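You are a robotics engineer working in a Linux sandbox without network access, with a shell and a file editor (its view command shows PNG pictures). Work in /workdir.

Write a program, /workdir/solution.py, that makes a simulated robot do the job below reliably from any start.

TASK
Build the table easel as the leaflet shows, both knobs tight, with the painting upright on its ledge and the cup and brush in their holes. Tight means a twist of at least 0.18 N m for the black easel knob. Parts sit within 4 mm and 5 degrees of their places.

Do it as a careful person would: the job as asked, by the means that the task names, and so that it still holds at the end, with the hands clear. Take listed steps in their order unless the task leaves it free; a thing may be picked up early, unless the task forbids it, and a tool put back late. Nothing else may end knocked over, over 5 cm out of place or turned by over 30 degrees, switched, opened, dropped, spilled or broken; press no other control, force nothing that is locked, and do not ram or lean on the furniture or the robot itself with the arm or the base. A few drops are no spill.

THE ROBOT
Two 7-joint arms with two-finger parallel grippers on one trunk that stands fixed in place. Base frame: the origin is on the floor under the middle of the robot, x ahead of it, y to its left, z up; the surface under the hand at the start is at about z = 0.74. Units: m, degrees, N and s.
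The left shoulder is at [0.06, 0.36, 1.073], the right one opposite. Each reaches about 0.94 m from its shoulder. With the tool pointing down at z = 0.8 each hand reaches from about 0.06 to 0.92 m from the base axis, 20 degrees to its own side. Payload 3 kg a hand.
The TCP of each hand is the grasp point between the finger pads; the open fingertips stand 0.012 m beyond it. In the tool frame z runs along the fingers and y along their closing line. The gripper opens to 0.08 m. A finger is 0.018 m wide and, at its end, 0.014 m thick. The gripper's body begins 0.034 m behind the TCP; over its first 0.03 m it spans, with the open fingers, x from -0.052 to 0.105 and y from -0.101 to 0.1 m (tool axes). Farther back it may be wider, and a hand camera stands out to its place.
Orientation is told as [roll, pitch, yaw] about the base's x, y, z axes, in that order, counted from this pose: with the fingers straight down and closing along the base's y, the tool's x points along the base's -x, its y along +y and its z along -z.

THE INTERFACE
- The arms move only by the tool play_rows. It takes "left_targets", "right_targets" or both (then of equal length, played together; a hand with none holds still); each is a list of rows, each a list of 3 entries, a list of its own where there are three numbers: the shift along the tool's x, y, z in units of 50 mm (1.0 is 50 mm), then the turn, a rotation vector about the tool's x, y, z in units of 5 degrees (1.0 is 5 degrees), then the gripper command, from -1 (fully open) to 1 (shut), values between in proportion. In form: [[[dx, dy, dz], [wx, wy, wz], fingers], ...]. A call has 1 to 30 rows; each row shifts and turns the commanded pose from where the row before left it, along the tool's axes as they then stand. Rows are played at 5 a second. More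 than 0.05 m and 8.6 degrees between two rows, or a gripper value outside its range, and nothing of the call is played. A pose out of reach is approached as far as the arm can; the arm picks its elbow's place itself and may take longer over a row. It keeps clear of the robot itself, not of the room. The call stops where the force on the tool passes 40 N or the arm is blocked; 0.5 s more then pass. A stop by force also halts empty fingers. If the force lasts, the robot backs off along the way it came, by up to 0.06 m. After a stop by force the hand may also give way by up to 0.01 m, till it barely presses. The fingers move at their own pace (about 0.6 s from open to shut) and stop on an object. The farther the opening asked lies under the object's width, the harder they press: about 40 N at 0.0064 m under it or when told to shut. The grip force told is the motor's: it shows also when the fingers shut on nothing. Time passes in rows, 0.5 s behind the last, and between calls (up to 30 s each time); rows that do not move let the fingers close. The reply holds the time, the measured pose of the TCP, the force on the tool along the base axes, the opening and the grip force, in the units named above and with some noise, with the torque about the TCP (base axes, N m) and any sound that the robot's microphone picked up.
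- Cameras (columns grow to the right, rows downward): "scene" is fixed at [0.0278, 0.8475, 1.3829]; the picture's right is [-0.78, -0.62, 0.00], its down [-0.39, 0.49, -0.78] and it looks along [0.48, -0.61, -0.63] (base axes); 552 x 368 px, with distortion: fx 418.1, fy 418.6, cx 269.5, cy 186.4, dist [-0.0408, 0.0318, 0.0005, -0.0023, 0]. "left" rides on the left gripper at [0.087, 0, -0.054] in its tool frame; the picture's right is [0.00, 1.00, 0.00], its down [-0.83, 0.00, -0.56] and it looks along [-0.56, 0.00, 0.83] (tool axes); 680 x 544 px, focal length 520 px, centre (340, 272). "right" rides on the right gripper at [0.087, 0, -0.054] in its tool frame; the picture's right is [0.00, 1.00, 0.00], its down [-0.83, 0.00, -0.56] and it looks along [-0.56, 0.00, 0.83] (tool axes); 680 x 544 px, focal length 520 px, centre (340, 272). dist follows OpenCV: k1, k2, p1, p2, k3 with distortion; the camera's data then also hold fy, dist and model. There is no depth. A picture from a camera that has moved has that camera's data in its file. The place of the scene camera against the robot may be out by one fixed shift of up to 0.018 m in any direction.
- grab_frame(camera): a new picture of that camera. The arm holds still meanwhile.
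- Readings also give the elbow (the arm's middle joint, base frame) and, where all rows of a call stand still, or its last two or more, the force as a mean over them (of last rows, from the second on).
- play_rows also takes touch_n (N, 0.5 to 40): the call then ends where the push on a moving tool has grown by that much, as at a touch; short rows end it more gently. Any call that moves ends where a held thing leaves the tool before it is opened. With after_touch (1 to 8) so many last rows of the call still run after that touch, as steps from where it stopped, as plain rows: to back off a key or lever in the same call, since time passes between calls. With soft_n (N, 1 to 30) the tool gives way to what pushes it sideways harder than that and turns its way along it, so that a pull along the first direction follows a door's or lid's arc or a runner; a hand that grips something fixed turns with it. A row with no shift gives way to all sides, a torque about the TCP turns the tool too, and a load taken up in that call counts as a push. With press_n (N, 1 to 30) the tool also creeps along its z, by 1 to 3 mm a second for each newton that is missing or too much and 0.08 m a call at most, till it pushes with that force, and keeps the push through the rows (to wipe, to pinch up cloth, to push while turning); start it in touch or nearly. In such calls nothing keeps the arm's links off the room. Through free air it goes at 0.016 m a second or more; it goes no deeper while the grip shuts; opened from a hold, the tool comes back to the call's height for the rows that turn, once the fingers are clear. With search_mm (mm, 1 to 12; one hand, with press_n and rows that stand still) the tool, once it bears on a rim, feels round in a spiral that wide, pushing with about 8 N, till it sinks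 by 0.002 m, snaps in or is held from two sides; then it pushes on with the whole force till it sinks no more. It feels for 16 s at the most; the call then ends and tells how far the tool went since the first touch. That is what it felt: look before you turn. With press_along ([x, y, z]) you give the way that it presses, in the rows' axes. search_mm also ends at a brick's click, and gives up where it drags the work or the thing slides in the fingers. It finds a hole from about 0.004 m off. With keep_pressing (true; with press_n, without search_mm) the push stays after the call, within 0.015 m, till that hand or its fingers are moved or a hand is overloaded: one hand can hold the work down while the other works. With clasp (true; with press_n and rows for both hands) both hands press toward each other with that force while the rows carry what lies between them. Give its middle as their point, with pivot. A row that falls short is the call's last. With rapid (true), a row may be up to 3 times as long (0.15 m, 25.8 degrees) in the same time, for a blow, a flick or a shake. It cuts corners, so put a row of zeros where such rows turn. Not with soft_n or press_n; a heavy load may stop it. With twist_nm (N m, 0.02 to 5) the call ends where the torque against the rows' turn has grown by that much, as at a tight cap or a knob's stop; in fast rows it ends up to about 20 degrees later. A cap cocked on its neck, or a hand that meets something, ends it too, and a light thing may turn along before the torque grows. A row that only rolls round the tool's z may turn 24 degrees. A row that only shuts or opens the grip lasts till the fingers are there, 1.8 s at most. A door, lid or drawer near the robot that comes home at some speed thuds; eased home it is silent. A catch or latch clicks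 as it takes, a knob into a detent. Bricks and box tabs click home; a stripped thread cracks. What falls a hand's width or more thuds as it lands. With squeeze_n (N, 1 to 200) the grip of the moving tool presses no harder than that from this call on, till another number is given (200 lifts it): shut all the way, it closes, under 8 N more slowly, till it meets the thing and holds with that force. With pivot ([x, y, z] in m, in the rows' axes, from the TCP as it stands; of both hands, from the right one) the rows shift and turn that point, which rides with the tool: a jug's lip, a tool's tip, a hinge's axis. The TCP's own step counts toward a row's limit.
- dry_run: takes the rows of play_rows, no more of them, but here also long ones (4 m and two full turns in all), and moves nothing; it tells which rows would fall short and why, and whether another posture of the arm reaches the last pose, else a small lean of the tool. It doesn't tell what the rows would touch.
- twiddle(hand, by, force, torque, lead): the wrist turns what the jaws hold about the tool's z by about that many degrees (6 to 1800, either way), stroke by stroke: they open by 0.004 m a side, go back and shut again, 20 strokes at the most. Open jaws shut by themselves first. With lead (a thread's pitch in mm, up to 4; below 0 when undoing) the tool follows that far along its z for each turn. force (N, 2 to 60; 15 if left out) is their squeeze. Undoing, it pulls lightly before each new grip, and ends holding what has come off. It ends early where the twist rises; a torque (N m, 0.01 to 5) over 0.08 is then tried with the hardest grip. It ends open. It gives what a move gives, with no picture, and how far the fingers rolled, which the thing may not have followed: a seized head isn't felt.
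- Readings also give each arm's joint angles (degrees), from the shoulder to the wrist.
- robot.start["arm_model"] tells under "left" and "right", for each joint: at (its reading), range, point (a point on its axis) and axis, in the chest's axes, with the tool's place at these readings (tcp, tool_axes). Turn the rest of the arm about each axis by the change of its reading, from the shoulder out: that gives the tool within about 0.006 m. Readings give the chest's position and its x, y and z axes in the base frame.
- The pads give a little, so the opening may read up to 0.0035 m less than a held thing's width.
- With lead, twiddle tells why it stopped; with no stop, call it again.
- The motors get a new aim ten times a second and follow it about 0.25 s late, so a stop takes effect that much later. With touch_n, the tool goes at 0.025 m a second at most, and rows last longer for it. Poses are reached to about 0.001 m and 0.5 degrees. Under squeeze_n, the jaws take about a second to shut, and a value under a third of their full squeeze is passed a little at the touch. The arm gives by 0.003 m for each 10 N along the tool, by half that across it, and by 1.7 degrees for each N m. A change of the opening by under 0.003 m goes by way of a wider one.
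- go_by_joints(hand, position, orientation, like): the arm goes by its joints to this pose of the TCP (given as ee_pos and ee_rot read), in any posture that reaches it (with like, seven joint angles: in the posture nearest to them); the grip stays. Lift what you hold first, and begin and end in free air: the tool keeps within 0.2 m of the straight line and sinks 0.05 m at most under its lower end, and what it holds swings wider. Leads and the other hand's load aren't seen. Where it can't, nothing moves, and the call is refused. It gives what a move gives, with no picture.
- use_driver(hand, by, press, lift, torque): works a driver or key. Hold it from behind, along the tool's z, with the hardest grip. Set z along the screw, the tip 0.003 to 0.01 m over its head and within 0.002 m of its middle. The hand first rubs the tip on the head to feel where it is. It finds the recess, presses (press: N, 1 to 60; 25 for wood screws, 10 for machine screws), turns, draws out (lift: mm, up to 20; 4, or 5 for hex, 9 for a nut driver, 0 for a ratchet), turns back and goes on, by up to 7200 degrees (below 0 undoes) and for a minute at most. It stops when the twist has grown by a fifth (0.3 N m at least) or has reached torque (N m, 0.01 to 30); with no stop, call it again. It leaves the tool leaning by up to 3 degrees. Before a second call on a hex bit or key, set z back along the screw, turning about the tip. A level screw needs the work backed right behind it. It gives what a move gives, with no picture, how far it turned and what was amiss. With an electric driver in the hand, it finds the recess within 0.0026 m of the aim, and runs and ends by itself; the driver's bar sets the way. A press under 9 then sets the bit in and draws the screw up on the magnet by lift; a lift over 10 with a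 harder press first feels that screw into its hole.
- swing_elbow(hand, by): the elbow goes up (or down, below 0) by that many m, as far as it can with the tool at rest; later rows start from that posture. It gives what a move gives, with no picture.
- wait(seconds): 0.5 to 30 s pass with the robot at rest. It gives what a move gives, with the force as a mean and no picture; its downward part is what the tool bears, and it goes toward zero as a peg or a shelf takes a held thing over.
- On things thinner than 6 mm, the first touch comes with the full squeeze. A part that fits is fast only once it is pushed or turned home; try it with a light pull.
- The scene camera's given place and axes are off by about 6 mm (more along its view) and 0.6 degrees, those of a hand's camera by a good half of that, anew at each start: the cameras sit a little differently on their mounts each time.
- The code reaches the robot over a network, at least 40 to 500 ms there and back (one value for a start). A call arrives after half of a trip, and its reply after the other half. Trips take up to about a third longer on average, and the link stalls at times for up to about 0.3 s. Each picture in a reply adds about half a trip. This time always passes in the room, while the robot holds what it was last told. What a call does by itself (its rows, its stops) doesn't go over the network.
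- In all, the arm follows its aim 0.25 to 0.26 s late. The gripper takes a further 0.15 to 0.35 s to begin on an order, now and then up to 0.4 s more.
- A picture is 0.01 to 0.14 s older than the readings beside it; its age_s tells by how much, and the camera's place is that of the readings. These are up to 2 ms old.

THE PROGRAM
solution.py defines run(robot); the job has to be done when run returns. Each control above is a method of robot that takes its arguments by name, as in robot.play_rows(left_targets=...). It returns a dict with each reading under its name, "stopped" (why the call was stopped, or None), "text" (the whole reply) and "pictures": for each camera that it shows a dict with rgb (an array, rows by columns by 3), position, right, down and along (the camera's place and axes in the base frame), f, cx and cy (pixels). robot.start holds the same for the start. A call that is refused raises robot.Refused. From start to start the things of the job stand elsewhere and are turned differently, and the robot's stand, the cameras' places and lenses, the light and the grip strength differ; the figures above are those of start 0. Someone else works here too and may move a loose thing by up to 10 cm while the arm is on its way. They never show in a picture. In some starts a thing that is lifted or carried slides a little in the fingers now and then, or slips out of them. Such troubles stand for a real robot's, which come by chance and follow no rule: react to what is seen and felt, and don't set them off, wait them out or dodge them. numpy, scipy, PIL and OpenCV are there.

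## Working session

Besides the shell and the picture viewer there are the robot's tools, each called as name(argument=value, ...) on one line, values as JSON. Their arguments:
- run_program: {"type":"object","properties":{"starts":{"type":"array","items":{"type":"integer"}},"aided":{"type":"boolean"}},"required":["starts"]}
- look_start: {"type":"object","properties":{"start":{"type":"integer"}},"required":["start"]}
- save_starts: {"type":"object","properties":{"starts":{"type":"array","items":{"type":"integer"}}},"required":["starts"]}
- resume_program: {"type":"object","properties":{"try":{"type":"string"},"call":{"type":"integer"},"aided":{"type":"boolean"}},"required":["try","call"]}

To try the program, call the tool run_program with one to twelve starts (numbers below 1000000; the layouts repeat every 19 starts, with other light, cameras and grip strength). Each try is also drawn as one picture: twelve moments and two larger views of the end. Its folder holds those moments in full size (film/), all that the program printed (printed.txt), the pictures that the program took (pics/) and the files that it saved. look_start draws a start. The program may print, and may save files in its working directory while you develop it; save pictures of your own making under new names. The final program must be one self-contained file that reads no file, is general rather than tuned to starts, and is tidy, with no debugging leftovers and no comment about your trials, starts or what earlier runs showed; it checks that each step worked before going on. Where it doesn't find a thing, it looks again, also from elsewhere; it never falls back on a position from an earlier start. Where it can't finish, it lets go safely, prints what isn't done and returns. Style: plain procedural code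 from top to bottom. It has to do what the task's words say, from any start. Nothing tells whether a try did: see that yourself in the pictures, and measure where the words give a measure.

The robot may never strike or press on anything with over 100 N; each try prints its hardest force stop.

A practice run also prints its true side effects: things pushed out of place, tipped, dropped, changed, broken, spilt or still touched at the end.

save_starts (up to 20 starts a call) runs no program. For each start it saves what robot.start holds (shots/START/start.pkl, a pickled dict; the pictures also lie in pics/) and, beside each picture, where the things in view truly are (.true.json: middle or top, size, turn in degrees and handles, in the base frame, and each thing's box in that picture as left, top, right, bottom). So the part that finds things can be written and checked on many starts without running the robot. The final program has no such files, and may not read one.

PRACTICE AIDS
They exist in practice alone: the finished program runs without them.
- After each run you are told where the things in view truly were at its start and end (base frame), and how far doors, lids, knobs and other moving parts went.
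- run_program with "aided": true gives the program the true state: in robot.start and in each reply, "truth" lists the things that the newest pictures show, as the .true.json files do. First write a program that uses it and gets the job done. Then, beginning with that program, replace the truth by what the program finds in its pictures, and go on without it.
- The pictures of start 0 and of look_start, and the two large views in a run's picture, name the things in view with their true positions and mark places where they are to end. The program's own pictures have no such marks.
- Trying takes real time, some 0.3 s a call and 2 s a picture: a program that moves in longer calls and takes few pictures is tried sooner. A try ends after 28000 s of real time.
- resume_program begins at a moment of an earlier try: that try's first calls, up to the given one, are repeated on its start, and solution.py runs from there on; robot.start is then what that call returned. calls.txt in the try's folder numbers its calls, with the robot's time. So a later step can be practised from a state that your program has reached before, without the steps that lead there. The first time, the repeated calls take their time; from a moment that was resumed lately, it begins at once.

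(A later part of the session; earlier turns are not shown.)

```bash
cd /workdir && cat src/80_work.py
```

```text
# ---------------------------------------------------------------- handling the parts

def pick(hand, name, grip, station):
    """Grips a part and lifts it; where the fingertips have to go near to the ground, they feel for it first."""
    _, at, width, _ = station
    set_grip(hand, width)
    travel(hand, shifted(at, 0.04 * Z))
    settle(hand, shifted(at, 0.04 * Z), MM)
    views, others = [look(hand)], parts_now([name])
    pose, quality = refined(kind_of(name), state["poses"][name], views, spread_of(1.5, 1.5), others, True)
    print("    last look %.2f" % quality, (apply(pose, SHAPES[kind_of(name)]["middle"]) - apply(state["poses"][name], SHAPES[kind_of(name)]["middle"])) / MM)  #DBG
    expect(name, quality > 0.4 or shown(parts_named([name]), views, others) < 50)
    if nudge(hand, -0.034 * Z, 0.004, touch_n=5):
        nudge(hand, 0.05 * Z, 0.008)
        expect(name, False)
    depths = np.arange(0, 6, 0.25) * MM
    blocked = finger_room(np.array([shifted(at, -depth * Z) for depth in depths]), width, bodies_of(parts_now([name]))) < 0
    spare = depths[blocked.argmax()]
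    if feel(hand, (at[2, 3] - tool(hand)[2, 3] - blocked.any() * (spare + 3 * MM)) * Z, 3):
        at = shifted(at, np.clip(tool(hand)[2, 3] + max(spare, MM) - at[2, 3], -3 * MM, 3 * MM) * Z)
    for rise in (0, 1.3 * MM, 2.6 * MM):
        settle(hand, shifted(at, rise * Z), 0.8 * MM)
        set_grip(hand, 0)
        print("    pick", name, "width %.1f" % (opening(hand) / MM), p6(inverse(at) @ tool(hand)), "dz %.1f" % ((at - station[1])[2, 3] / MM), spare / MM)  #DBG
        if opening(hand) < grip["width"] + 2.5 * MM:
            break
        set_grip(hand, width)
    if not -3.5 * MM < opening(hand) - grip["width"] < 2.5 * MM:
        set_grip(hand, width)
        nudge(hand, 0.05 * Z, 0.008)
        expect(name, False)
    state["bite"][hand] = opening(hand)
    held = inverse(tool(hand)) @ shifted(state["poses"].pop(name), (at - station[1])[:3, 3])
    held = held if gap(held, inverse(grip["tool"]))[1] < 8 else inverse(grip["tool"])
    state["held"][hand] = name, shifted(held, -Y * (held @ grip["tool"])[1, 3])
    nudge(hand, 0.04 * Z, 0.008)


def release(hand, name, width, out):
    """Lets the part, which is known by this name from now on, settle between the fingers; then opens them and draws back."""
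    state["poses"][name] = tool(hand) @ state["held"].pop(hand)[1]
    set_grip(hand, min(width, opening(hand) + 4.5 * MM))
    set_grip(hand, width)
    nudge(hand, out, 0.01)


def put_down(hand, spot, station):
    name, grip = state["held"][hand]
    at = nearest_spin(name, spot, station[1] @ grip) @ inverse(grip)
    travel(hand, shifted(at, 0.02 * Z))
    settle(hand, shifted(at, 0.02 * Z), MM)
    nudge(hand, -0.014 * Z, 0.004, touch_n=3) or feel(hand, -0.012 * Z, 2, 0.6 * MM)
    print("    put_down", name, p6(inverse(at) @ tool(hand)))  #DBG
    release(hand, name, station[2], 0.05 * Z)
    state["poses"][name] = set_level(name, state["poses"][name])
    state["poses"][name][2, 3] = spot[2, 3]


def set_aside(hand):
    """Lays the part in a hand down in a free spot."""
    name, grip = state["held"][hand][0], grip_now(hand)
    attitudes = [lying["rotation"] for lying in RESTS[kind_of(name)][:kind_of(name) not in ("brush", "painting")]] + FALLEN[kind_of(name)]
    for attitude in attitudes:
        options = [(stations(kind_of(name), spot, [grip], bodies_of(parts_now([name])), Z, [0.024])[hand][0], spot) for spot in resting_spots(name, attitude, True)]
        station, spot = min(options, key=lambda option: option[0][0], default=((np.inf,), None))
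        if np.isfinite(station[0]):
            return put_down(hand, spot, station)
    nudge(hand, (state["table"] - tool(hand)[2, 3]) * Z, 0.004, touch_n=3)
    release(hand, name, min(0.08, opening(hand) + 0.02), 0.05 * Z)
    state["missing"].add(name)


def push_base(hand, start, shift):
    """Slides the base with two open fingers, and looks where it has got to."""
    way = unit(shift)
    park(other(hand))
    set_grip(hand, 0.08)
    travel(hand, shifted(start, 0.04 * Z - 0.008 * way))
    settle(hand, shifted(start, 0.04 * Z - 0.008 * way), MM)
    landed = nudge(hand, -0.04 * Z, 0.004, touch_n=5)
    if not landed:
        nudge(hand, shift + 0.008 * way, 0.004, touch_n=28)
        status("pushed", hand)  #DBG
        shift = way * max(0, way @ (tool(hand) - start)[:3, 3])
        state["poses"].update({name: shifted(state["poses"][name], shift) for name in easel_names()})
        nudge(hand, -0.006 * way, 0.003)
    nudge(hand, 0.05 * Z, 0.01)
    expect("base", not landed)
    middle = apply(state["poses"]["base"], SHAPES["base"]["middle"])
    anchor(views_round(middle), middle)


def nearest_spin(name, pose, now):
    """Of the poses that are the same for a symmetric part, the one nearest to another."""
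    count = SPINS.get(kind_of(name), 1)
    angle = yaw_of(pose[:3, :3].T @ now[:3, 0])
    return pose @ frame(rotation=turn(Z, angle if count > 2 else 180 * round(angle / 180) * (count - 1)))


def guide_moves(goal):
    """For each upright that guides a part, the move from its place on the base to where it stands."""
    return [state["poses"][guide] @ inverse(PLACES[guide]["pose"]) for guide in PLACES[goal]["on"]] or [state["poses"]["base"]]


def gate_of(goal):
    """The pose at which a part enters its place, as its guides stand, and the way in."""
    place, moves = PLACES[goal], guide_moves(goal)
    gate = shifted(place["pose"], -place["way"] * place["entry"])
    if len(moves) == 1:
        return moves[0] @ gate, moves[0][:3, :3] @ place["way"]
    ends = [apply(move @ gate, end) for move, end in zip(moves, ENDS)]
    return frame(np.mean(ends, axis=0), turn(Z, yaw_of(ends[1] - ends[0]))), -Z


def mouths_of(goal):
    """The poses from which a part enters. One that spans both uprights goes in aslant, one end after the other;
    the first end then draws its upright along."""
    (gate, way), moves = gate_of(goal), guide_moves(goal)
    if len(moves) == 1:
        return [gate]
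    aslant, nominal = gate @ frame(rotation=turn(Y, -2.4)), shifted(PLACES[goal]["pose"], PLACES[goal]["entry"] * Z)
    shifts = [apply(move @ nominal, end) - apply(aslant, end) for move, end in zip(moves, ENDS)]
    return [shifted(aslant, shift - (kind_of(goal) == "slat") * gate[:3, 0] * (gate[:3, 0] @ shift)) for shift in shifts]


def hold_at(hand, goal, pose, within=0.45 * MM):
    """Brings the part in a hand to a pose close by, minding most the end that goes in first."""
    grip = state["held"][hand][1]
    settle(hand, nearest_spin(goal, pose, load_pose(hand)) @ inverse(grip), within, apply(grip, lead_points(goal)))


def bring(hand, goal, station):
    """Carries the part to just before its place, with a look from above the easel, and measures how it sits in the hand."""
    grip, (gate, way) = state["held"][hand][1], gate_of(goal)
    hover = shifted(nearest_spin(goal, gate, station[1] @ grip), state["poses"]["base"][:3, :3] @ PLACES[goal]["hover"])
    top = max(apply(pose, SHAPES[kind]["corners"])[:, 2].max() for kind, pose in parts_named(easel_names()))
    rise = top + 0.025 - apply(hover, SHAPES[kind_of(goal)]["corners"])[:, 2].min()
    if go(hand, shifted(hover, max(rise, 0.01) * Z) @ inverse(grip)):
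        watchful_look(hand)
    travel(hand, hover @ inverse(grip))
    (measure_knob if kind_of(goal) == "knob" else measure_load)(hand, goal)
    park(other(hand))


KNOB_TWIST, PITCH, STROKE, KNOB_STROKES = 0.35, 1.2 * MM, 270, 7
HEXAGON = circle(1, 6)[[0, 3, 1, 4, 2, 5]]
HOPS = np.vstack([(0, 0), 1.2 * HEXAGON[:, ::-1], 2.2 * HEXAGON, 4.2 * HEXAGON[:2], 3.3 * HEXAGON[:, ::-1]]) * MM
# The ways (degrees, in the base's axes) in which a part may lean to find its hole, and how far (mm) it starts from the hole's edge.
LEANS = {"upright": (list(itertools.product((7, -7), repeat=2)), 5), "brace": ([(8, 6), (-8, 6)], 3.5),
         "brush": (circle(10, 8), 3), "cup": (circle(6, 8), 4)}


def depth_of(hand, goal):
    gate, way = gate_of(goal)
    return (load_pose(hand)[:3, 3] - gate[:3, 3]) @ way


def draw_together(hand, goal, mouth):
    """The ledge's weight spreads the uprights: the rail, on one stud, pushes them along until they resist.
    Returns the pose at which its other hole is then over the other stud."""
    along = state["poses"]["base"][:3, 0]
    hold_at(hand, goal, shifted(mouth, 2 * MM * Z), 0.8 * MM)
    feel(hand, 0.013 * along, 2)
    status("drawn", hand)  #DBG
    return shifted(mouth, along * ((load_pose(hand) - mouth)[:3, 3] @ along - 2.5 * MM))


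def push_home(hand, goal):
    """Pushes a part on with a yielding hand, harder each time; tells whether it has reached its place."""
    for force in (5, 5, 8, 11):
        before = depth_of(hand, goal)
        press(hand, [state["aim"][hand]] * 10, gate_of(goal)[1], force, soft_n=2)
        status("pushed %d" % force, hand)  #DBG
        left = PLACES[goal]["entry"] - depth_of(hand, goal)
        if left < MM or depth_of(hand, goal) < before + MM and not 3.5 * MM < left < PLACES[goal]["entry"] - 4 * MM:
            break
    return left < 3.5 * MM


def lean_in(hand, goal):
    """Leans the part, slides its lowest corner into the corner of the hole and stands it up; tells whether it went home."""
    (leans, inset), base, grip = LEANS[kind_of(goal)], state["poses"]["base"][:3, :3], state["held"][hand][1]
    gate, lead, options = nearest_spin(goal, gate_of(goal)[0], load_pose(hand)), lead_points(goal), []
    for lean in [base @ (*lean, 0) for lean in leans]:
        corner = lead[(apply(gate, lead) @ lean).argmax()]
        about, slide = frame(apply(gate, corner)), unit(lean) * inset * MM
        start = shifted(about @ frame(rotation=turn(np.cross(Z, lean), 1)) @ inverse(about) @ gate, 2 * MM * Z - slide) @ inverse(grip)
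        room = room_along(hand, [shifted(start, by) for by in (0 * Z, 2 * slide - 0.008 * Z)], loaded=False).min()
        options.append((room - 0.002 * tilt_cost(start), start, corner, slide))
    options.sort(key=lambda option: -option[0])
    print("    leans", *["%.1f" % (option[0] / MM) for option in options])  #DBG
    for wider, (_, start, corner, slide) in zip((1, 1.2, 1.6), [option for k, option in enumerate(options) if k == 0 or option[0] > 0] * 3):
        start, slide = shifted(start, slide - wider * slide), wider * slide
        move(hand, shifted(start, 0.005 * Z + slide / 2), 0.01, 3)
        settle(hand, start, 0.8 * MM, apply(grip, corner[None]))
        feel(hand, -0.008 * Z, 1.5)
        status("touch", hand)  #DBG
        press(hand, line(hand, state["aim"][hand], shifted(state["aim"][hand], 2 * slide), 0.8 * MM), -Z, 2)
        upright = shifted(gate, apply(load_pose(hand), corner) - apply(gate, corner)) @ inverse(grip)
        press(hand, line(hand, state["aim"][hand], upright, 2 * MM, 1.5), -Z, 2, soft_n=2)
        status("stood", hand)  #DBG
        if push_home(hand, goal):
            return True
        nudge(hand, Z * (depth_of(hand, goal) + 0.008), 3 * MM)
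    return False


def hop_in(hand, goal):
    """Feels the part into its place, with small hops where it lands on the rim; tells whether it went in."""
    way = gate_of(goal)[1]
    across = state["poses"]["base"][:3, :3] @ align(-Z, PLACES[goal]["way"])[:, :2]
    for end, mouth in enumerate(mouths_of(goal)):
        if end and kind_of(goal) == "rail":
            mouth = draw_together(hand, goal, mouth)
        for hop in HOPS:
            hold_at(hand, goal, shifted(mouth, across @ hop - way * 2 * MM))
            feel(hand, way * 7.5 * MM, 1.5)
            status("hop %s" % (hop / MM), hand)  #DBG
            if (load_pose(hand) - mouth)[:3, 3] @ way > 3 * MM:
                break
            nudge(hand, -way * 2.5 * MM, 2 * MM)
        else:
            return False
    return True


def slide_home(hand, goal, short):
    """Slides the entered part on, to its place or to short of it; tells whether it got there or may be left to drop."""
    gate, way = gate_of(goal)
    left = lambda: PLACES[goal]["entry"] - depth_of(hand, goal)
    if kind_of(goal) == "rail":
        gate = shifted(state["poses"]["base"] @ PLACES[goal]["pose"], -way * PLACES[goal]["entry"])
    for _ in range(3):
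        if len(PLACES[goal]["on"]) == 2:
            hold_at(hand, goal, shifted(gate, way * depth_of(hand, goal)), 0.8 * MM)
        if left() > short + 6 * MM:
            nudge(hand, way * (left() - short - 4 * MM), 2.5 * MM, touch_n=4)
            status("slide", hand)  #DBG
        elif not feel(hand, way * (left() - short + 3 * MM * (short == 0)), 4) or left() < short + 2.5 * MM:
            break
    status("home", hand)  #DBG
    return left() < short + 2.5 * MM and kind_of(goal) != "peg" or PLACES[goal]["drop"] > 0 or push_home(hand, goal)


def press_peg(goal):
    """Pushes a peg home with shut fingertips, since the ledge works it outward when the easel rocks; tells whether it felt home."""
    seat, way = seat_of(goal, state["poses"][goal]), gate_of(goal)[1]
    found = stations("peg", seat, PEG_PUSHES, bodies_of(parts_now([goal])), -way, [0], 0.02)
    (cost, at, _, _), hand = min(((row, hand) for hand in HANDS for row in found[hand]), key=lambda option: option[0][0])
    print("    press_peg", goal, hand, "%.1f" % cost)  #DBG
    if not np.isfinite(cost):
        return False
    park(other(hand))
    set_grip(hand, 0)
    travel(hand, shifted(at, -0.022 * way))
    settle(hand, shifted(at, -0.022 * way), MM)
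    left = lambda: (at - tool(hand))[:3, 3] @ way
    for force in (3, 5):
        felt = feel(hand, way * (left() + 6 * MM), force)
        status("peg left %.1f" % (left() / MM), hand)  #DBG
        if left() < 1.5 * MM:
            break
    home = felt and -5 * MM < left() < 3 * MM
    nudge(hand, -way * (0.015 - left()), 0.005)
    true_state(goal)  #DBG
    if home:
        state["poses"][goal] = seat
    return home


def weight_on(hand):
    return -call("wait", seconds=1.0)[hand + "_mean force"][2]


def catch_thread(hand, goal):
    """Sets the knob on its stud and turns it a little; tells whether a light pull shows that the thread has caught."""
    gate, free = gate_of(goal)[0], weight_on(hand)
    for hop in HOPS[:13]:
        hold_at(hand, goal, shifted(gate, 1.3 * tool(hand)[:3, :2] @ hop[::-1] + 3 * MM * Z), 0.6 * MM)
        feel(hand, -7 * MM * Z, 2)
        status("stud %s" % (hop / MM), hand)  #DBG
        press(hand, [spun(hand, -angle) for angle in range(0, 105, 8)], -Z, 3, soft_n=1.5)
        status("turned", hand)  #DBG
        nudge(hand, 3.5 * MM * Z, MM)
        if weight_on(hand) > free + 0.7:
            feel(hand, -5 * MM * Z, 3)
            return True
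        nudge(hand, 2 * MM * Z, MM)
        move(hand, spun(hand, 104))
    nudge(hand, 0.008 * Z)
    return False


def rolled(hand, degrees):
    """Poses that roll the tool about its own axis."""
    count = int(abs(degrees) / 23) + 1
    return [state["aim"][hand] @ frame(rotation=turn(Z, degrees * (k + 1) / count)) for k in range(count)]


def run_down(hand):
    """Runs the caught knob down most of its thread, in long strokes with a light grip."""
    sense = np.sign(arm_chain(hand, joints(hand)[None])[1][0, 6] @ tool(hand)[:3, 2])
    for _ in range(KNOB_STROKES):
        back = rolled(hand, sense * (EASY_POSTURE[6] - joints(hand)[6]) - STROKE / 2)
        if set_grip(hand, 0.036, back + [shifted(back[-1], -PITCH * STROKE / 360 * Z)]) or set_grip(hand, 0.0245, rolled(hand, STROKE)):
            raise RuntimeError("the hand was stopped while it turned the knob")
        status("stroke %s %s" % (joints(hand)[6], tz("knob")), hand)  #DBG
    set_grip(hand, 0.036, rolled(hand, -STROKE / 2))


def tighten(hand):
    """Turns the knob on until a new grip no longer moves it before the twist has risen; tells whether it is tight."""
    for _ in range(8):
        reply = call("twiddle", hand=hand, by=1800, lead=PITCH / MM, torque=KNOB_TWIST, force=40)
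        state["aim"][hand] = tool(hand)
        status("twiddle %s %s" % (reply["fingers rolled"], reply["stopped"]), hand)  #DBG
        if "torque asked for" in (reply["stopped"] or "") and abs(reply["fingers rolled"]) < 20:
            return True
    return False


def fit_knob(hand, goal, station):
    bring(hand, goal, station)
    if not catch_thread(hand, goal):
        raise RuntimeError("the knob does not catch on its stud")
    centre = load_pose(hand)[:3, 3]
    release(hand, goal, 0.042, 0 * Z)
    settle(hand, posed(centre + 0.016 * Z, spin_and_lean(tool(hand))[0]), MM)
    checkpoint("caught")  #DBG
    run_down(hand)
    tight = tighten(hand)
    set_grip(hand, 0.045)
    nudge(hand, 0.03 * Z, 0.01)
    state["poses"][goal] = guide_moves(goal)[0] @ PLACES[goal]["pose"]
    if not tight:
        raise RuntimeError("the knob does not get tight")


def fit_part(hand, goal, station):
    bring(hand, goal, station)
    way = gate_of(goal)[1]
    if not (lean_in(hand, goal) if kind_of(goal) in LEANS else hop_in(hand, goal) and slide_home(hand, goal, station[3])):
        nudge(hand, -way * max(0, depth_of(hand, goal) + 0.01), 3 * MM)
        raise RuntimeError(f"the {kind_of(goal)} does not go in")
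    release(hand, goal, station[2], -way * (depth_of(hand, goal) + 0.012))
    state["poses"][goal] = state["poses"][goal] @ PLACES[goal]["tips"]


def seat_of(goal, near):
    """Where a part belongs as the easel stands, turned like a pose near it."""
    moves, place = guide_moves(goal), PLACES[goal]
    return nearest_spin(goal, (moves[0] if len(moves) == 1 else state["poses"]["base"]) @ place["pose"] @ place["tips"], near)


def misfit(goal, pose):
    """How far (m) and by what angle (degrees) a pose is off a part's seat."""
    seat, middle = seat_of(goal, pose), SHAPES[kind_of(goal)]["middle"]
    return np.linalg.norm(apply(pose, middle) - apply(seat, middle)), gap(pose, seat)[1]


def check_seat(hand, goal):
    """Looks whether a part sits in its place, in doubt with both hands' cameras; if not, it counts as loose again."""
    kind, way, seat = kind_of(goal), gate_of(goal)[1], seat_of(goal, state["poses"][goal])
    short = (seat - state["poses"][goal])[:3, 3] @ way
    starts = [seat, shifted(state["poses"][goal], way * short)] + [shifted(state["poses"][goal], way * part) for part in np.arange(0, short - 0.003, 0.006)]
    state["poses"][goal], views, quality = starts[1], [], 0.0
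    spread = spread_of([1.5, 1.5, 0.5], 0.5) if kind == "knob" else spread_of(1.5, 1.5)
    for eye in (hand, other(hand)):
        park(other(eye))
        fresh = easel_views(eye, goal, goal, seat, 0.8 * MM)
        anchor(fresh, apply(seat, lead_points(goal)).mean(0), goal)
        views += fresh
        if views:
            fits = [(fit([(kind, start)], views, start, spread, parts_now([goal]), play=True), start) for start in starts]
            (move, quality), start = max(fits, key=lambda found: found[0][1] + 0.1 * (misfit(goal, found[0][0] @ found[1])[0] < 5 * MM))
            state["poses"][goal] = move @ start
            distance, angle = misfit(goal, move @ start)
            note_fit(views)  #DBG
            true_state(goal)  #DBG
            print("    seat %.1f mm %.1f deg" % (distance / MM, angle), *["%.2f" % found[0][1] for found in fits], p6(inverse(seat) @ move @ start))  #DBG
            if quality > 0.5 and distance < 5 * MM and angle < 6:
                break
    else:
        if views and not (kind == "peg" and press_peg(goal)):
            state["poses"][goal + " astray"] = state["poses"].pop(goal)
            expect(goal + " astray", quality > 0.7)
            raise RuntimeError(f"the {kind} does not sit in its place")
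    state["poses"][goal][2, 3] = seat[2, 3]
```

```bash
cd /workdir && cat src/90_run.py src/70_see.py
```

```text
# ---------------------------------------------------------------- the job

KIT = FIXTURES + ["ledge", "rail", "upright 1", "upright 2", "slat 1", "slat 2", "slat 3", "painting",
                  "brace 1", "brace 2", "peg 1", "peg 2", "brush", "cup", "knob 1", "knob 2"]


def calibrate(views):
    """Fits the cameras' mounts, and the base, to pictures of the base."""
    for _ in range(2):
        base = state["poses"]["base"]
        base = state["poses"]["base"] = frame((*base[:2, 3], state["table"]), turn(Z, yaw_of(base[:3, 0])))
        move, _ = fit([("base", base)], views, pivot_of("base", base), spread_of([3, 3, 0.01], [0.01, 0.01, 1]),
                         parts_now(["base"]), calibrate=True, search=False)
        state["poses"]["base"] = move @ base
    print("    mounts", *[p6(state["mount"][hand]) for hand in HANDS], p6(state["poses"]["base"]))  #DBG


def survey():
    for hand in HANDS:
        nudge(hand, Z * (1.2 - tool(hand)[2, 3]), 0.045)
    views = overview()
    state["top"] = table_top(views)
    for name in KIT:
        boxed = kind_of(name) in ("slat", "painting", "brace", "peg", "brush")
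        pose, value = search(name, views, apply(state["poses"]["small_tray"], SHAPES["small_tray"]["corners"]) if boxed else None)
        state["poses"][name] = frame((0.55, 0.1, 0)) if pose is None else pose
        print("   ", name, "%.2f" % value, p6(state["poses"][name])) if value < 0.5 else 0  #DBG
        if value < FOUND[kind_of(name)]:
            state["missing"].add(name)
            if name in FIXTURES:
                find(name)
        if name == "base":
            calibrate(views)
    for view in views:
        del view["shares"]
    for hand in HANDS[::-1]:
        park(other(hand))
        spots = viewpoints(hand, apply(state["poses"]["base"], SHAPES["base"]["middle"]), (0.3,), (15, 45))
        seen = [view["tool"] for view in views if view["hand"] == hand]
        while spots and len(seen) < 8:
            _, spot = spots.pop(np.argmax([min(gap(spot, pose)[1] for pose in seen) - 25 * cost for cost, spot in spots]))
            if go(hand, spot):
                seen.append(spot)
                views.append(look(hand))
    calibrate(views)
    for name in KIT[1:]:
        kind = kind_of(name)
        state["poses"][name], _ = refined(kind, state["poses"][name], views, spread_of(2, [*RESTS[kind][0]["loose"], 1.5]), parts_now([name]))
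    print(*["%s %s" % (name, p6(pose)) for name, pose in state["poses"].items()], sep="\n", file=open("survey.txt", "w"))  #DBG


def take(names, planner):
    """Looks closely at the part that a planner chooses and picks it up; returns the hand, its next station and the spot to set it down."""
    _, name, hand, *_ = planner(names)
    park(other(hand))
    look_at(hand, name)
    cost, name, hand, grip, start, end, spot = planner([name])
    if not np.isfinite(cost):
        raise RuntimeError(f"no grip suits the {kind_of(name)}")
    print("  plan %.1f" % cost, name, hand, p6(grip["tool"]), "relay" if spot is not None else "", "drop %.0f" % (end[3] / MM))  #DBG
    park(other(hand))
    pick(hand, name, grip, start)
    return hand, end, spot


def clear_away(name):
    if np.isfinite(plan_aside([name])[0]):
        hand, station, spot = take([name], plan_aside)
        put_down(hand, spot, station)


def make_room():
    """Slides the base where things stand too close to work behind it, and lays aside the parts that the easel would shut in."""
    for _ in range(3):
        push = best_push()
        if push is None:
            break
        print("  push", push[0], push[2] / MM, push[3])  #DBG
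        for name in push[3]:
            clear_away(name)
        push_base(*push[:3])
    for name in ["ledge", "rail"] + small_things():
        if name not in state["missing"] and crowded(name):
            clear_away(name)


def fetch(goal):
    """Takes up a part for a place, in a grip that suits the place; returns the hand and its station there."""
    kind = kind_of(goal)
    for hand in list(state["held"]):
        station = end_stations(goal, [grip_now(hand)])[hand][0]
        if np.isfinite(station[0]):
            return hand, station
        set_aside(hand)
    for _ in range(4):
        names = [name for name in state["poses"] if kind_of(name) == kind and name not in PLACES and name not in state["missing"]]
        if not names:
            raise RuntimeError(f"no {kind} is to be found")
        hand, station, spot = take(names, lambda some: plan(some, goal))
        if spot is None:
            return hand, station
        put_down(hand, spot, station)
        checkpoint("relay " + goal)  #DBG
    raise RuntimeError(f"no grip takes the {kind} to its place")


def back_off():
    """After a mishap: opens the empty hands a little and takes both out of the way."""
    for hand in set(HANDS) - set(state["held"]):
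        set_grip(hand, min(0.08, opening(hand) + 0.01))
    for hand in sorted(HANDS, key=lambda hand: hand in state["held"]) * 2:
        if gap(parked(hand), state["aim"][hand])[0] > 0.01 and not go(hand, parked(hand)):
            nudge(hand, 0.04 * Z, 0.004, touch_n=8)
    for hand in HANDS:
        park(hand)


def take_step(goal):
    """Puts one part in its place, and starts over after a mishap; tells whether it is done."""
    for attempt in range(7):
        state["margin"] = max(1, 4 - attempt) * MM
        try:
            for name in sorted(state["missing"]):
                if kind_of(name) in ("base", kind_of(goal)) or goal == "base":
                    find(name)
            if goal == "base":
                for hand in list(state["held"]):
                    set_aside(hand)
                make_room()
                checkpoint("done base")  #DBG
                return True
            if goal not in state["poses"]:
                hand, station = fetch(goal)
                (fit_knob if kind_of(goal) == "knob" else fit_part)(hand, goal, station)
                state["worker"] = hand
            elif kind_of(goal) == "peg" and press_peg(goal):
                checkpoint("pressed " + goal)  #DBG
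                return True
            check_seat(state["worker"], goal)
            checkpoint("done " + goal)  #DBG
            return True
        except (RuntimeError, state["robot"].Refused) as trouble:
            print(f"{goal}: {trouble}")
            checkpoint("trouble")  #DBG
            DBG["troubles"] = DBG.get("troubles", []) + [str(trouble)]  #DBG
            if DBG["troubles"][-4:] == [str(trouble)] * 4 or DBG["troubles"][-2:] == [str(trouble)] * 2 and "to be found" in str(trouble): return False  #DBG
            if "not go in" not in str(trouble) and "not catch" not in str(trouble):
                back_off()
    return False


def run(robot):
    start_up(robot)
    steps = ["base"]
    for goal in PLACES:
        steps += [goal] + ["peg left", "peg right"] * (kind_of(goal) in ("knob", "cup"))
    try:
        survey()
        checkpoint("survey")  #DBG
        steps[1:3] = sorted(steps[1:3], key=lambda goal: -(state["poses"]["base"] @ PLACES[goal]["pose"])[:2, 3] @ (1, 0.5))
        skipped = []  #DBG
        while steps and (take_step(steps[0]) or kind_of(steps[0]) in ("brace", "slat", "knob", "painting", "brush", "cup") and not dev_skip(steps[0], skipped)):  #DBG
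            steps.pop(0)  #DBG
        steps = steps + skipped  #DBG
        while steps and take_step(steps[0]):  #FINAL
            steps.pop(0)
        for hand in list(state["held"]):
            set_aside(hand)
        back_off()
    except (RuntimeError, robot.Refused) as trouble:
        print("Stopped:", trouble)
    print("Not done: " + ", ".join(dict.fromkeys(steps)) if steps else "The easel is built.")


# ---------------------------------------------------------------- measuring close up

SURVEY = {"left": [(0.42, 0.20), (0.70, 0.22), (0.68, 0.55), (0.42, 0.58)], "right": [(0.42, -0.05), (0.70, -0.05), (0.70, -0.36), (0.42, -0.38)]}
FIXTURES = ["base", "small_tray", "long_tray", "leaflet"]
FOUND = {kind: 0.3 if kind == "leaflet" else 0.4 for kind in RESTS}


def easel_names():
    return [name for name in state["poses"] if name == "base" or name in PLACES]


def parts_named(names):
    return [(kind_of(name), state["poses"][name]) for name in names]


def shown(parts, views, others):
    """How many edge points of some parts the views show."""
    return sum(len(visible_edges(view, parts, others)[0]) for view in views)


def information(view, parts, others, pivot):
    """How sharply a view would tell the six small moves of some parts about a pivot."""
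    points, tangents = visible_edges(view, parts, others)
    _, _, gain, weight = edge_courses(view, points, tangents)
    rates = twist_rates(points, gain, pivot)
    return rates.T @ (rates * weight[:, None]) * min(1.0, 100 / max(weight.sum(), 1)) ** 0.5 / 4


def viewpoints(hand, target, ranges, tilts):
    """Clear tool poses from which a hand's camera looks at a point, as (cost, pose), one for each place of the camera."""
    places = list(itertools.product(ranges, range(0, 360, 24), tilts))
    poses = np.array([eye_pose(hand, target, *place, roll) for place in places for roll in (0, 50, -50, 110, -110, 180)])
    fixed, skin = bodies_of(parts_now()), np.vstack([PALM_SKIN[::4], finger_points(opening(hand))[::5]])
    room = np.min([distances(fixed, carried(poses, skin), 0.04).min(1) - 0.01, arm_room(hand, poses, fixed, spine_now(other(hand)), 0.03),
                   distances(arm_bodies(other(hand)), carried(poses, skin), 0.08, False).min(1) - 0.05], axis=0)
    cost = np.where(room > 0.012, tilt_cost(poses) + 30 * (0.03 - room), np.inf).reshape(len(places), -1)
    return [(row.min(), poses[6 * k + row.argmin()]) for k, row in enumerate(cost) if np.isfinite(row.min())]


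def watchful_look(hand):
    """Takes a picture, and makes sure that the easel, if it is in view, has not been moved."""
    view, easel, rest = look(hand), parts_named(easel_names()), parts_now(easel_names())
    if shown(easel, [view], rest) > 150:
        quality = fit(easel, [view], state["poses"]["base"], spread_of(3, 0.7), rest)[1]
        print("    watch %.2f" % quality, view["id"]) if quality < 0.5 else 0  #DBG
        expect("base", quality > 0.35)
    return view


def survey_point(hand, spots, told_by, known, rates, enough, most):
    """Takes pictures from the most telling of the spots, until the doubt about what rates measure is small enough."""
    mate = arm_bodies(other(hand))
    spots = [(cost, spot, told_by(blank_view(hand, spot, opening(hand), mate))) for cost, spot in spots]
    doubt = lambda told: np.sqrt(np.einsum("ij,jk,ik->i", rates, np.linalg.inv(told), rates).max())
    views, fewest = [], max(0, len(spots) - 12)
    while len(spots) > fewest and len(views) < most and (not views or doubt(known) > enough):
        effort = [1 + 0.12 * cost + 0.4 * gap(spot, tool(hand))[0] + gap(spot, tool(hand))[1] / 800 for cost, spot, _ in spots]
        volume = [np.linalg.det(known + told) ** -0.1 * doubt(known + told) ** 0.5 for _, _, told in spots]
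        _, spot, told = spots.pop(np.argmin(np.multiply(effort, volume)))
        if go(hand, spot):
            views.append(watchful_look(hand))
            known = known + told
            print("    view", views[-1]["id"], len(spots), "doubt %.2f" % (doubt(known) / MM))  #DBG
    return views


def corner_rates(corners, pivot, way):
    """How points move across a way with the six small moves about a pivot; along the way counts for less."""
    return np.vstack([twist_rates(corners, np.tile(axis * (1 - 0.6 * abs(axis @ way)), (len(corners), 1)), pivot) for axis in align(Z, -way).T])


def look_at(hand, name):
    """Takes close pictures of a lying part and refines its pose."""
    kind, pose = kind_of(name), state["poses"][name]
    pivot, others, spread = pivot_of(kind, pose), parts_now([name]), spread_of([3, 3, 2], 3)
    size = np.ptp(SHAPES[kind]["corners"], axis=0).max()
    spots = viewpoints(hand, pivot[:3, 3], (0.2 + 0.4 * size, 0.38), (20, 40))
    views = survey_point(hand, spots, lambda view: information(view, [(kind, pose)], others, pivot), np.diag(spread ** -2),
                         corner_rates(apply(pose, SHAPES[kind]["corners"]), pivot, -Z), 0.0, 2)
    if not views:
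        return
    state["poses"][name], quality = refined(kind, pose, views, spread, others, True)
    print("    look_at", name, "%.2f" % quality, p6(inverse(pivot) @ state["poses"][name] @ inverse(pose) @ pivot))  #DBG
    note_fit(views)  #DBG
    expect(name, quality > 0.55)


def expect(name, seen):
    if not seen:
        state["missing"].add(name)
        raise RuntimeError(f"the {kind_of(name)} is not where it was")


def overview():
    """Pictures of the whole table from above."""
    views = []
    for hand, side in zip(HANDS, (1, -1)):
        park(other(hand))
        for x, y in SURVEY[hand]:
            if go(hand, eye_pose(hand, np.array([x, y, state["table"]]), 0.58, yaw_of((x - 0.06, y - side * 0.36)) - side * 160, 0)):
                views.append(look(hand))
    return views


def views_round(point):
    """Pictures of a spot on the table from three sides."""
    hand = "left" if point[1] > 0.1 else "right"
    hand = other(hand) if hand in state["held"] else hand
    park(other(hand))
    spots, views = viewpoints(hand, np.array([*point[:2], state["table"]]), (0.45,), (22,)), []
    while spots and len(views) < 3:
        eyes = [(spot @ state["bracket"][hand])[:3, 3] for _, spot in spots]
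        apart = [min([0.25] + [np.linalg.norm(eye - view["given"][:3, 3]) for view in views]) for eye in eyes]
        _, spot = spots.pop(np.argmax(np.array(apart) - [0.03 * cost for cost, _ in spots]))
        if go(hand, spot):
            views.append(look(hand))
    return views


def find(name):
    """Looks for a thing that has fallen or been moved: round its last place, then all over the table."""
    last = state["poses"][name]
    for wide in (False, True):
        views = overview() if wide else views_round(apply(last, SHAPES[kind_of(name)]["middle"]))
        pose, value = search(name, views, fallen=True) if views else (None, 0)
        print("    find", name, "%.2f" % value, None if pose is None else p6(pose), tz(kind_of(name)))  #DBG
        if value > FOUND[kind_of(name)]:
            for part in easel_names() if name == "base" else [name]:
                state["poses"][part] = pose @ inverse(last) @ state["poses"][part]
            state["missing"].remove(name)
            note_fit(views)  #DBG
            return
    if name in FIXTURES and name != "leaflet":
        raise RuntimeError(f"the {kind_of(name)} is not to be found")


def lead_points(goal):
    """The corners of a part that go in first, in its own frame."""
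    corners = SHAPES[kind_of(goal)]["corners"]
    ahead = corners @ PLACES[goal]["pose"][:3, :3].T @ PLACES[goal]["way"]
    return corners[ahead > ahead.max() - 3 * MM]


def easel_views(hand, name, goal, pose, enough):
    """The pictures that best show a part against the easel."""
    part, easel, rest = [(kind_of(name), pose)], parts_named(set(easel_names()) - {name}), parts_now(easel_names() + [name])
    lead, way = apply(pose, lead_points(goal)), state["poses"]["base"][:3, :3] @ PLACES[goal]["way"]
    pivot = frame(lead.mean(0))

    def told_by(view):
        of_part = information(view, part, easel + rest, pivot)
        of_easel = information(view, easel, part + rest, pivot) + np.diag(spread_of(1.5, 0.4) ** -2)
        return of_part - of_part @ np.linalg.solve(of_part + of_easel, of_part)

    spots = viewpoints(hand, pivot[:3, 3], (0.24, 0.32, 0.43), (30, 48, 62, 74))
    return survey_point(hand, spots, told_by, np.diag(spread_of(3, 2) ** -2), corner_rates(lead, pivot, way), enough, 3)


def anchor(views, point, name=None):
    """Follows the easel if it has been shifted, then sets each view's camera right by it, round a point of interest."""
    names = [known for known in easel_names() if known != name]
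    rest, middle = parts_now(names), frame(apply(state["poses"]["base"], SHAPES["base"]["middle"]))
    views = [view for view in views if shown(parts_named(names), [view], rest) > 60]
    if not views:
        return
    move, quality = fit(parts_named(names), views, middle, spread_of([3, 3, 0.01], [0.01, 0.01, 1.5]), rest, play=True)
    print("    easel %.2f" % quality) if quality < 0.55 else 0  #DBG
    expect("base", quality > 0.4)
    state["poses"].update({known: move @ state["poses"][known] for known in names})
    for view in views:
        slip, share = fit(parts_named(names), [view], frame(point), spread_of(1.5, 0.4), rest)
        view["given"] = inverse(slip) @ view["given"]
        print("    anchor", view["id"], "%.2f %.2f" % (quality, share), p6(inverse(middle) @ move @ middle)[[0, 1, 5]], p6(inverse(frame(point)) @ slip @ frame(point)))  #DBG


def refit(name, views, spread):
    """Refines the pose of a part of the easel; tells how well it matched."""
    pose = state["poses"][name]
    move, quality = fit([(kind_of(name), pose)], views, pose, spread, parts_now([name]), play=True)
    state["poses"][name] = move @ pose
    print("    refit", name, "%.2f" % quality, p6(inverse(state["poses"]["base"] @ PLACES[name]["pose"]) @ move @ pose))  #DBG
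    return quality


def fit_load(hand, views):
    """Refines how the part sits in a hand; only if it does not match near there may it have slid or tipped far."""
    name, pose = state["held"][hand][0], load_pose(hand)
    kind, others, best = kind_of(name), parts_now([name]), -1.0
    firm = [0.4, 1, 0.4] if kind in ("brace", "peg", "cup") else [1, 1, 1.2]
    slides = [(0, 0, 1.5)] + list(itertools.product((0, 7, -7, 14, -14, 22, -22), (0, 8 * MM), [4]))
    for tip, sink, doubt in slides:
        slide = shifted(tool(hand) @ frame(rotation=turn(Y, tip)), -sink * Z) @ inverse(tool(hand))
        spread = spread_of([doubt, 1.3, doubt], np.multiply(firm, (1, doubt, 1)))
        move, quality = fit([(kind, slide @ pose)], views, tool(hand), spread, others, play=True)
        if quality > best + 0.1:
            best, state["held"][hand] = quality, (name, inverse(tool(hand)) @ move @ slide @ pose)
        print("    slide", tip, sink, "%.2f" % quality) if best <= 0.75 or doubt > 2 else 0  #DBG
        if best > 0.75 or shown([(kind, pose)], views, others) < 60:
            break
    print("    load", name, "%.2f" % best, p6(inverse(tool(hand)) @ load_pose(hand) @ inverse(pose) @ tool(hand)), *[shown([(kind, pose)], [view], others) for view in views])  #DBG


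def measure_load(hand, goal):
    """Measures with both hands' cameras how the part sits in a hand and how its guides stand."""
    name, pose = state["held"][hand][0], load_pose(hand)
    true_load(hand, goal)  #DBG
    views = easel_views(other(hand), name, goal, pose, 0.3 * MM) + [look(hand)]
    anchor(views, apply(pose, lead_points(goal)).mean(0), name)
    for guide in PLACES[goal]["on"]:
        refit(guide, views, spread_of([0.4, 0.4, 0.01], [0.6, 0.6, 1.5]))
    fit_load(hand, views)
    true_load(hand, goal)  #DBG
    note_fit(views)  #DBG


def measure_knob(hand, goal):
    """Finds the stud from two sides, and the knob above it, with the camera of the hand that holds the knob.
    The knob is midway between the fingers, which sets the camera right."""
    name, guide, side = state["held"][hand][0], PLACES[goal]["on"][0], 1 if hand == "left" else -1
    views = [look(hand)]
    travel(hand, min(spun(hand, 80), spun(hand, -80), key=lambda pose: abs(side * (wrist_roll(hand, pose)[1] - EASY_POSTURE[6]) - 50)))
    views.append(look(hand))
    fits = [fit([("knob", load_pose(hand))], views[1:], tool(hand), spread, parts_now([name]))
            for spread in (spread_of([1.5, 1, 1], 0.3), spread_of([5, 1, 4], [0.3, 8, 0.3]))]
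    held = inverse(tool(hand)) @ fits[int(fits[1][1] > fits[0][1] + 0.1)][0] @ load_pose(hand)
    print("    load", name, "%.2f %.2f" % (fits[0][1], fits[1][1]), p6(held @ inverse(state["held"][hand][1])))  #DBG
    aside = Y * apply(held, SHAPES["knob"]["middle"])[1]
    state["held"][hand] = name, shifted(held, -aside)
    for view in views:
        view["given"] = shifted(view["given"], -view["tool"][:3, :3] @ aside)
    pose = state["poses"][guide]
    move, quality = fit([("stud", pose)], views, pose, spread_of([0.01, 0.01, 1], [0.7, 0.7, 0.01]), parts_now([guide]))
    if quality < 0.3:
        anchor(views, load_pose(hand)[:3, 3], name)
        raise RuntimeError("the stud is not where it was")
    state["poses"][guide] = move @ pose
    print("    stud", "%.2f" % quality, p6(inverse(state["poses"]["base"] @ PLACES[guide]["pose"]) @ move @ pose))  #DBG
    true_load(hand, goal)  #DBG
    note_fit(views)  #DBG
```

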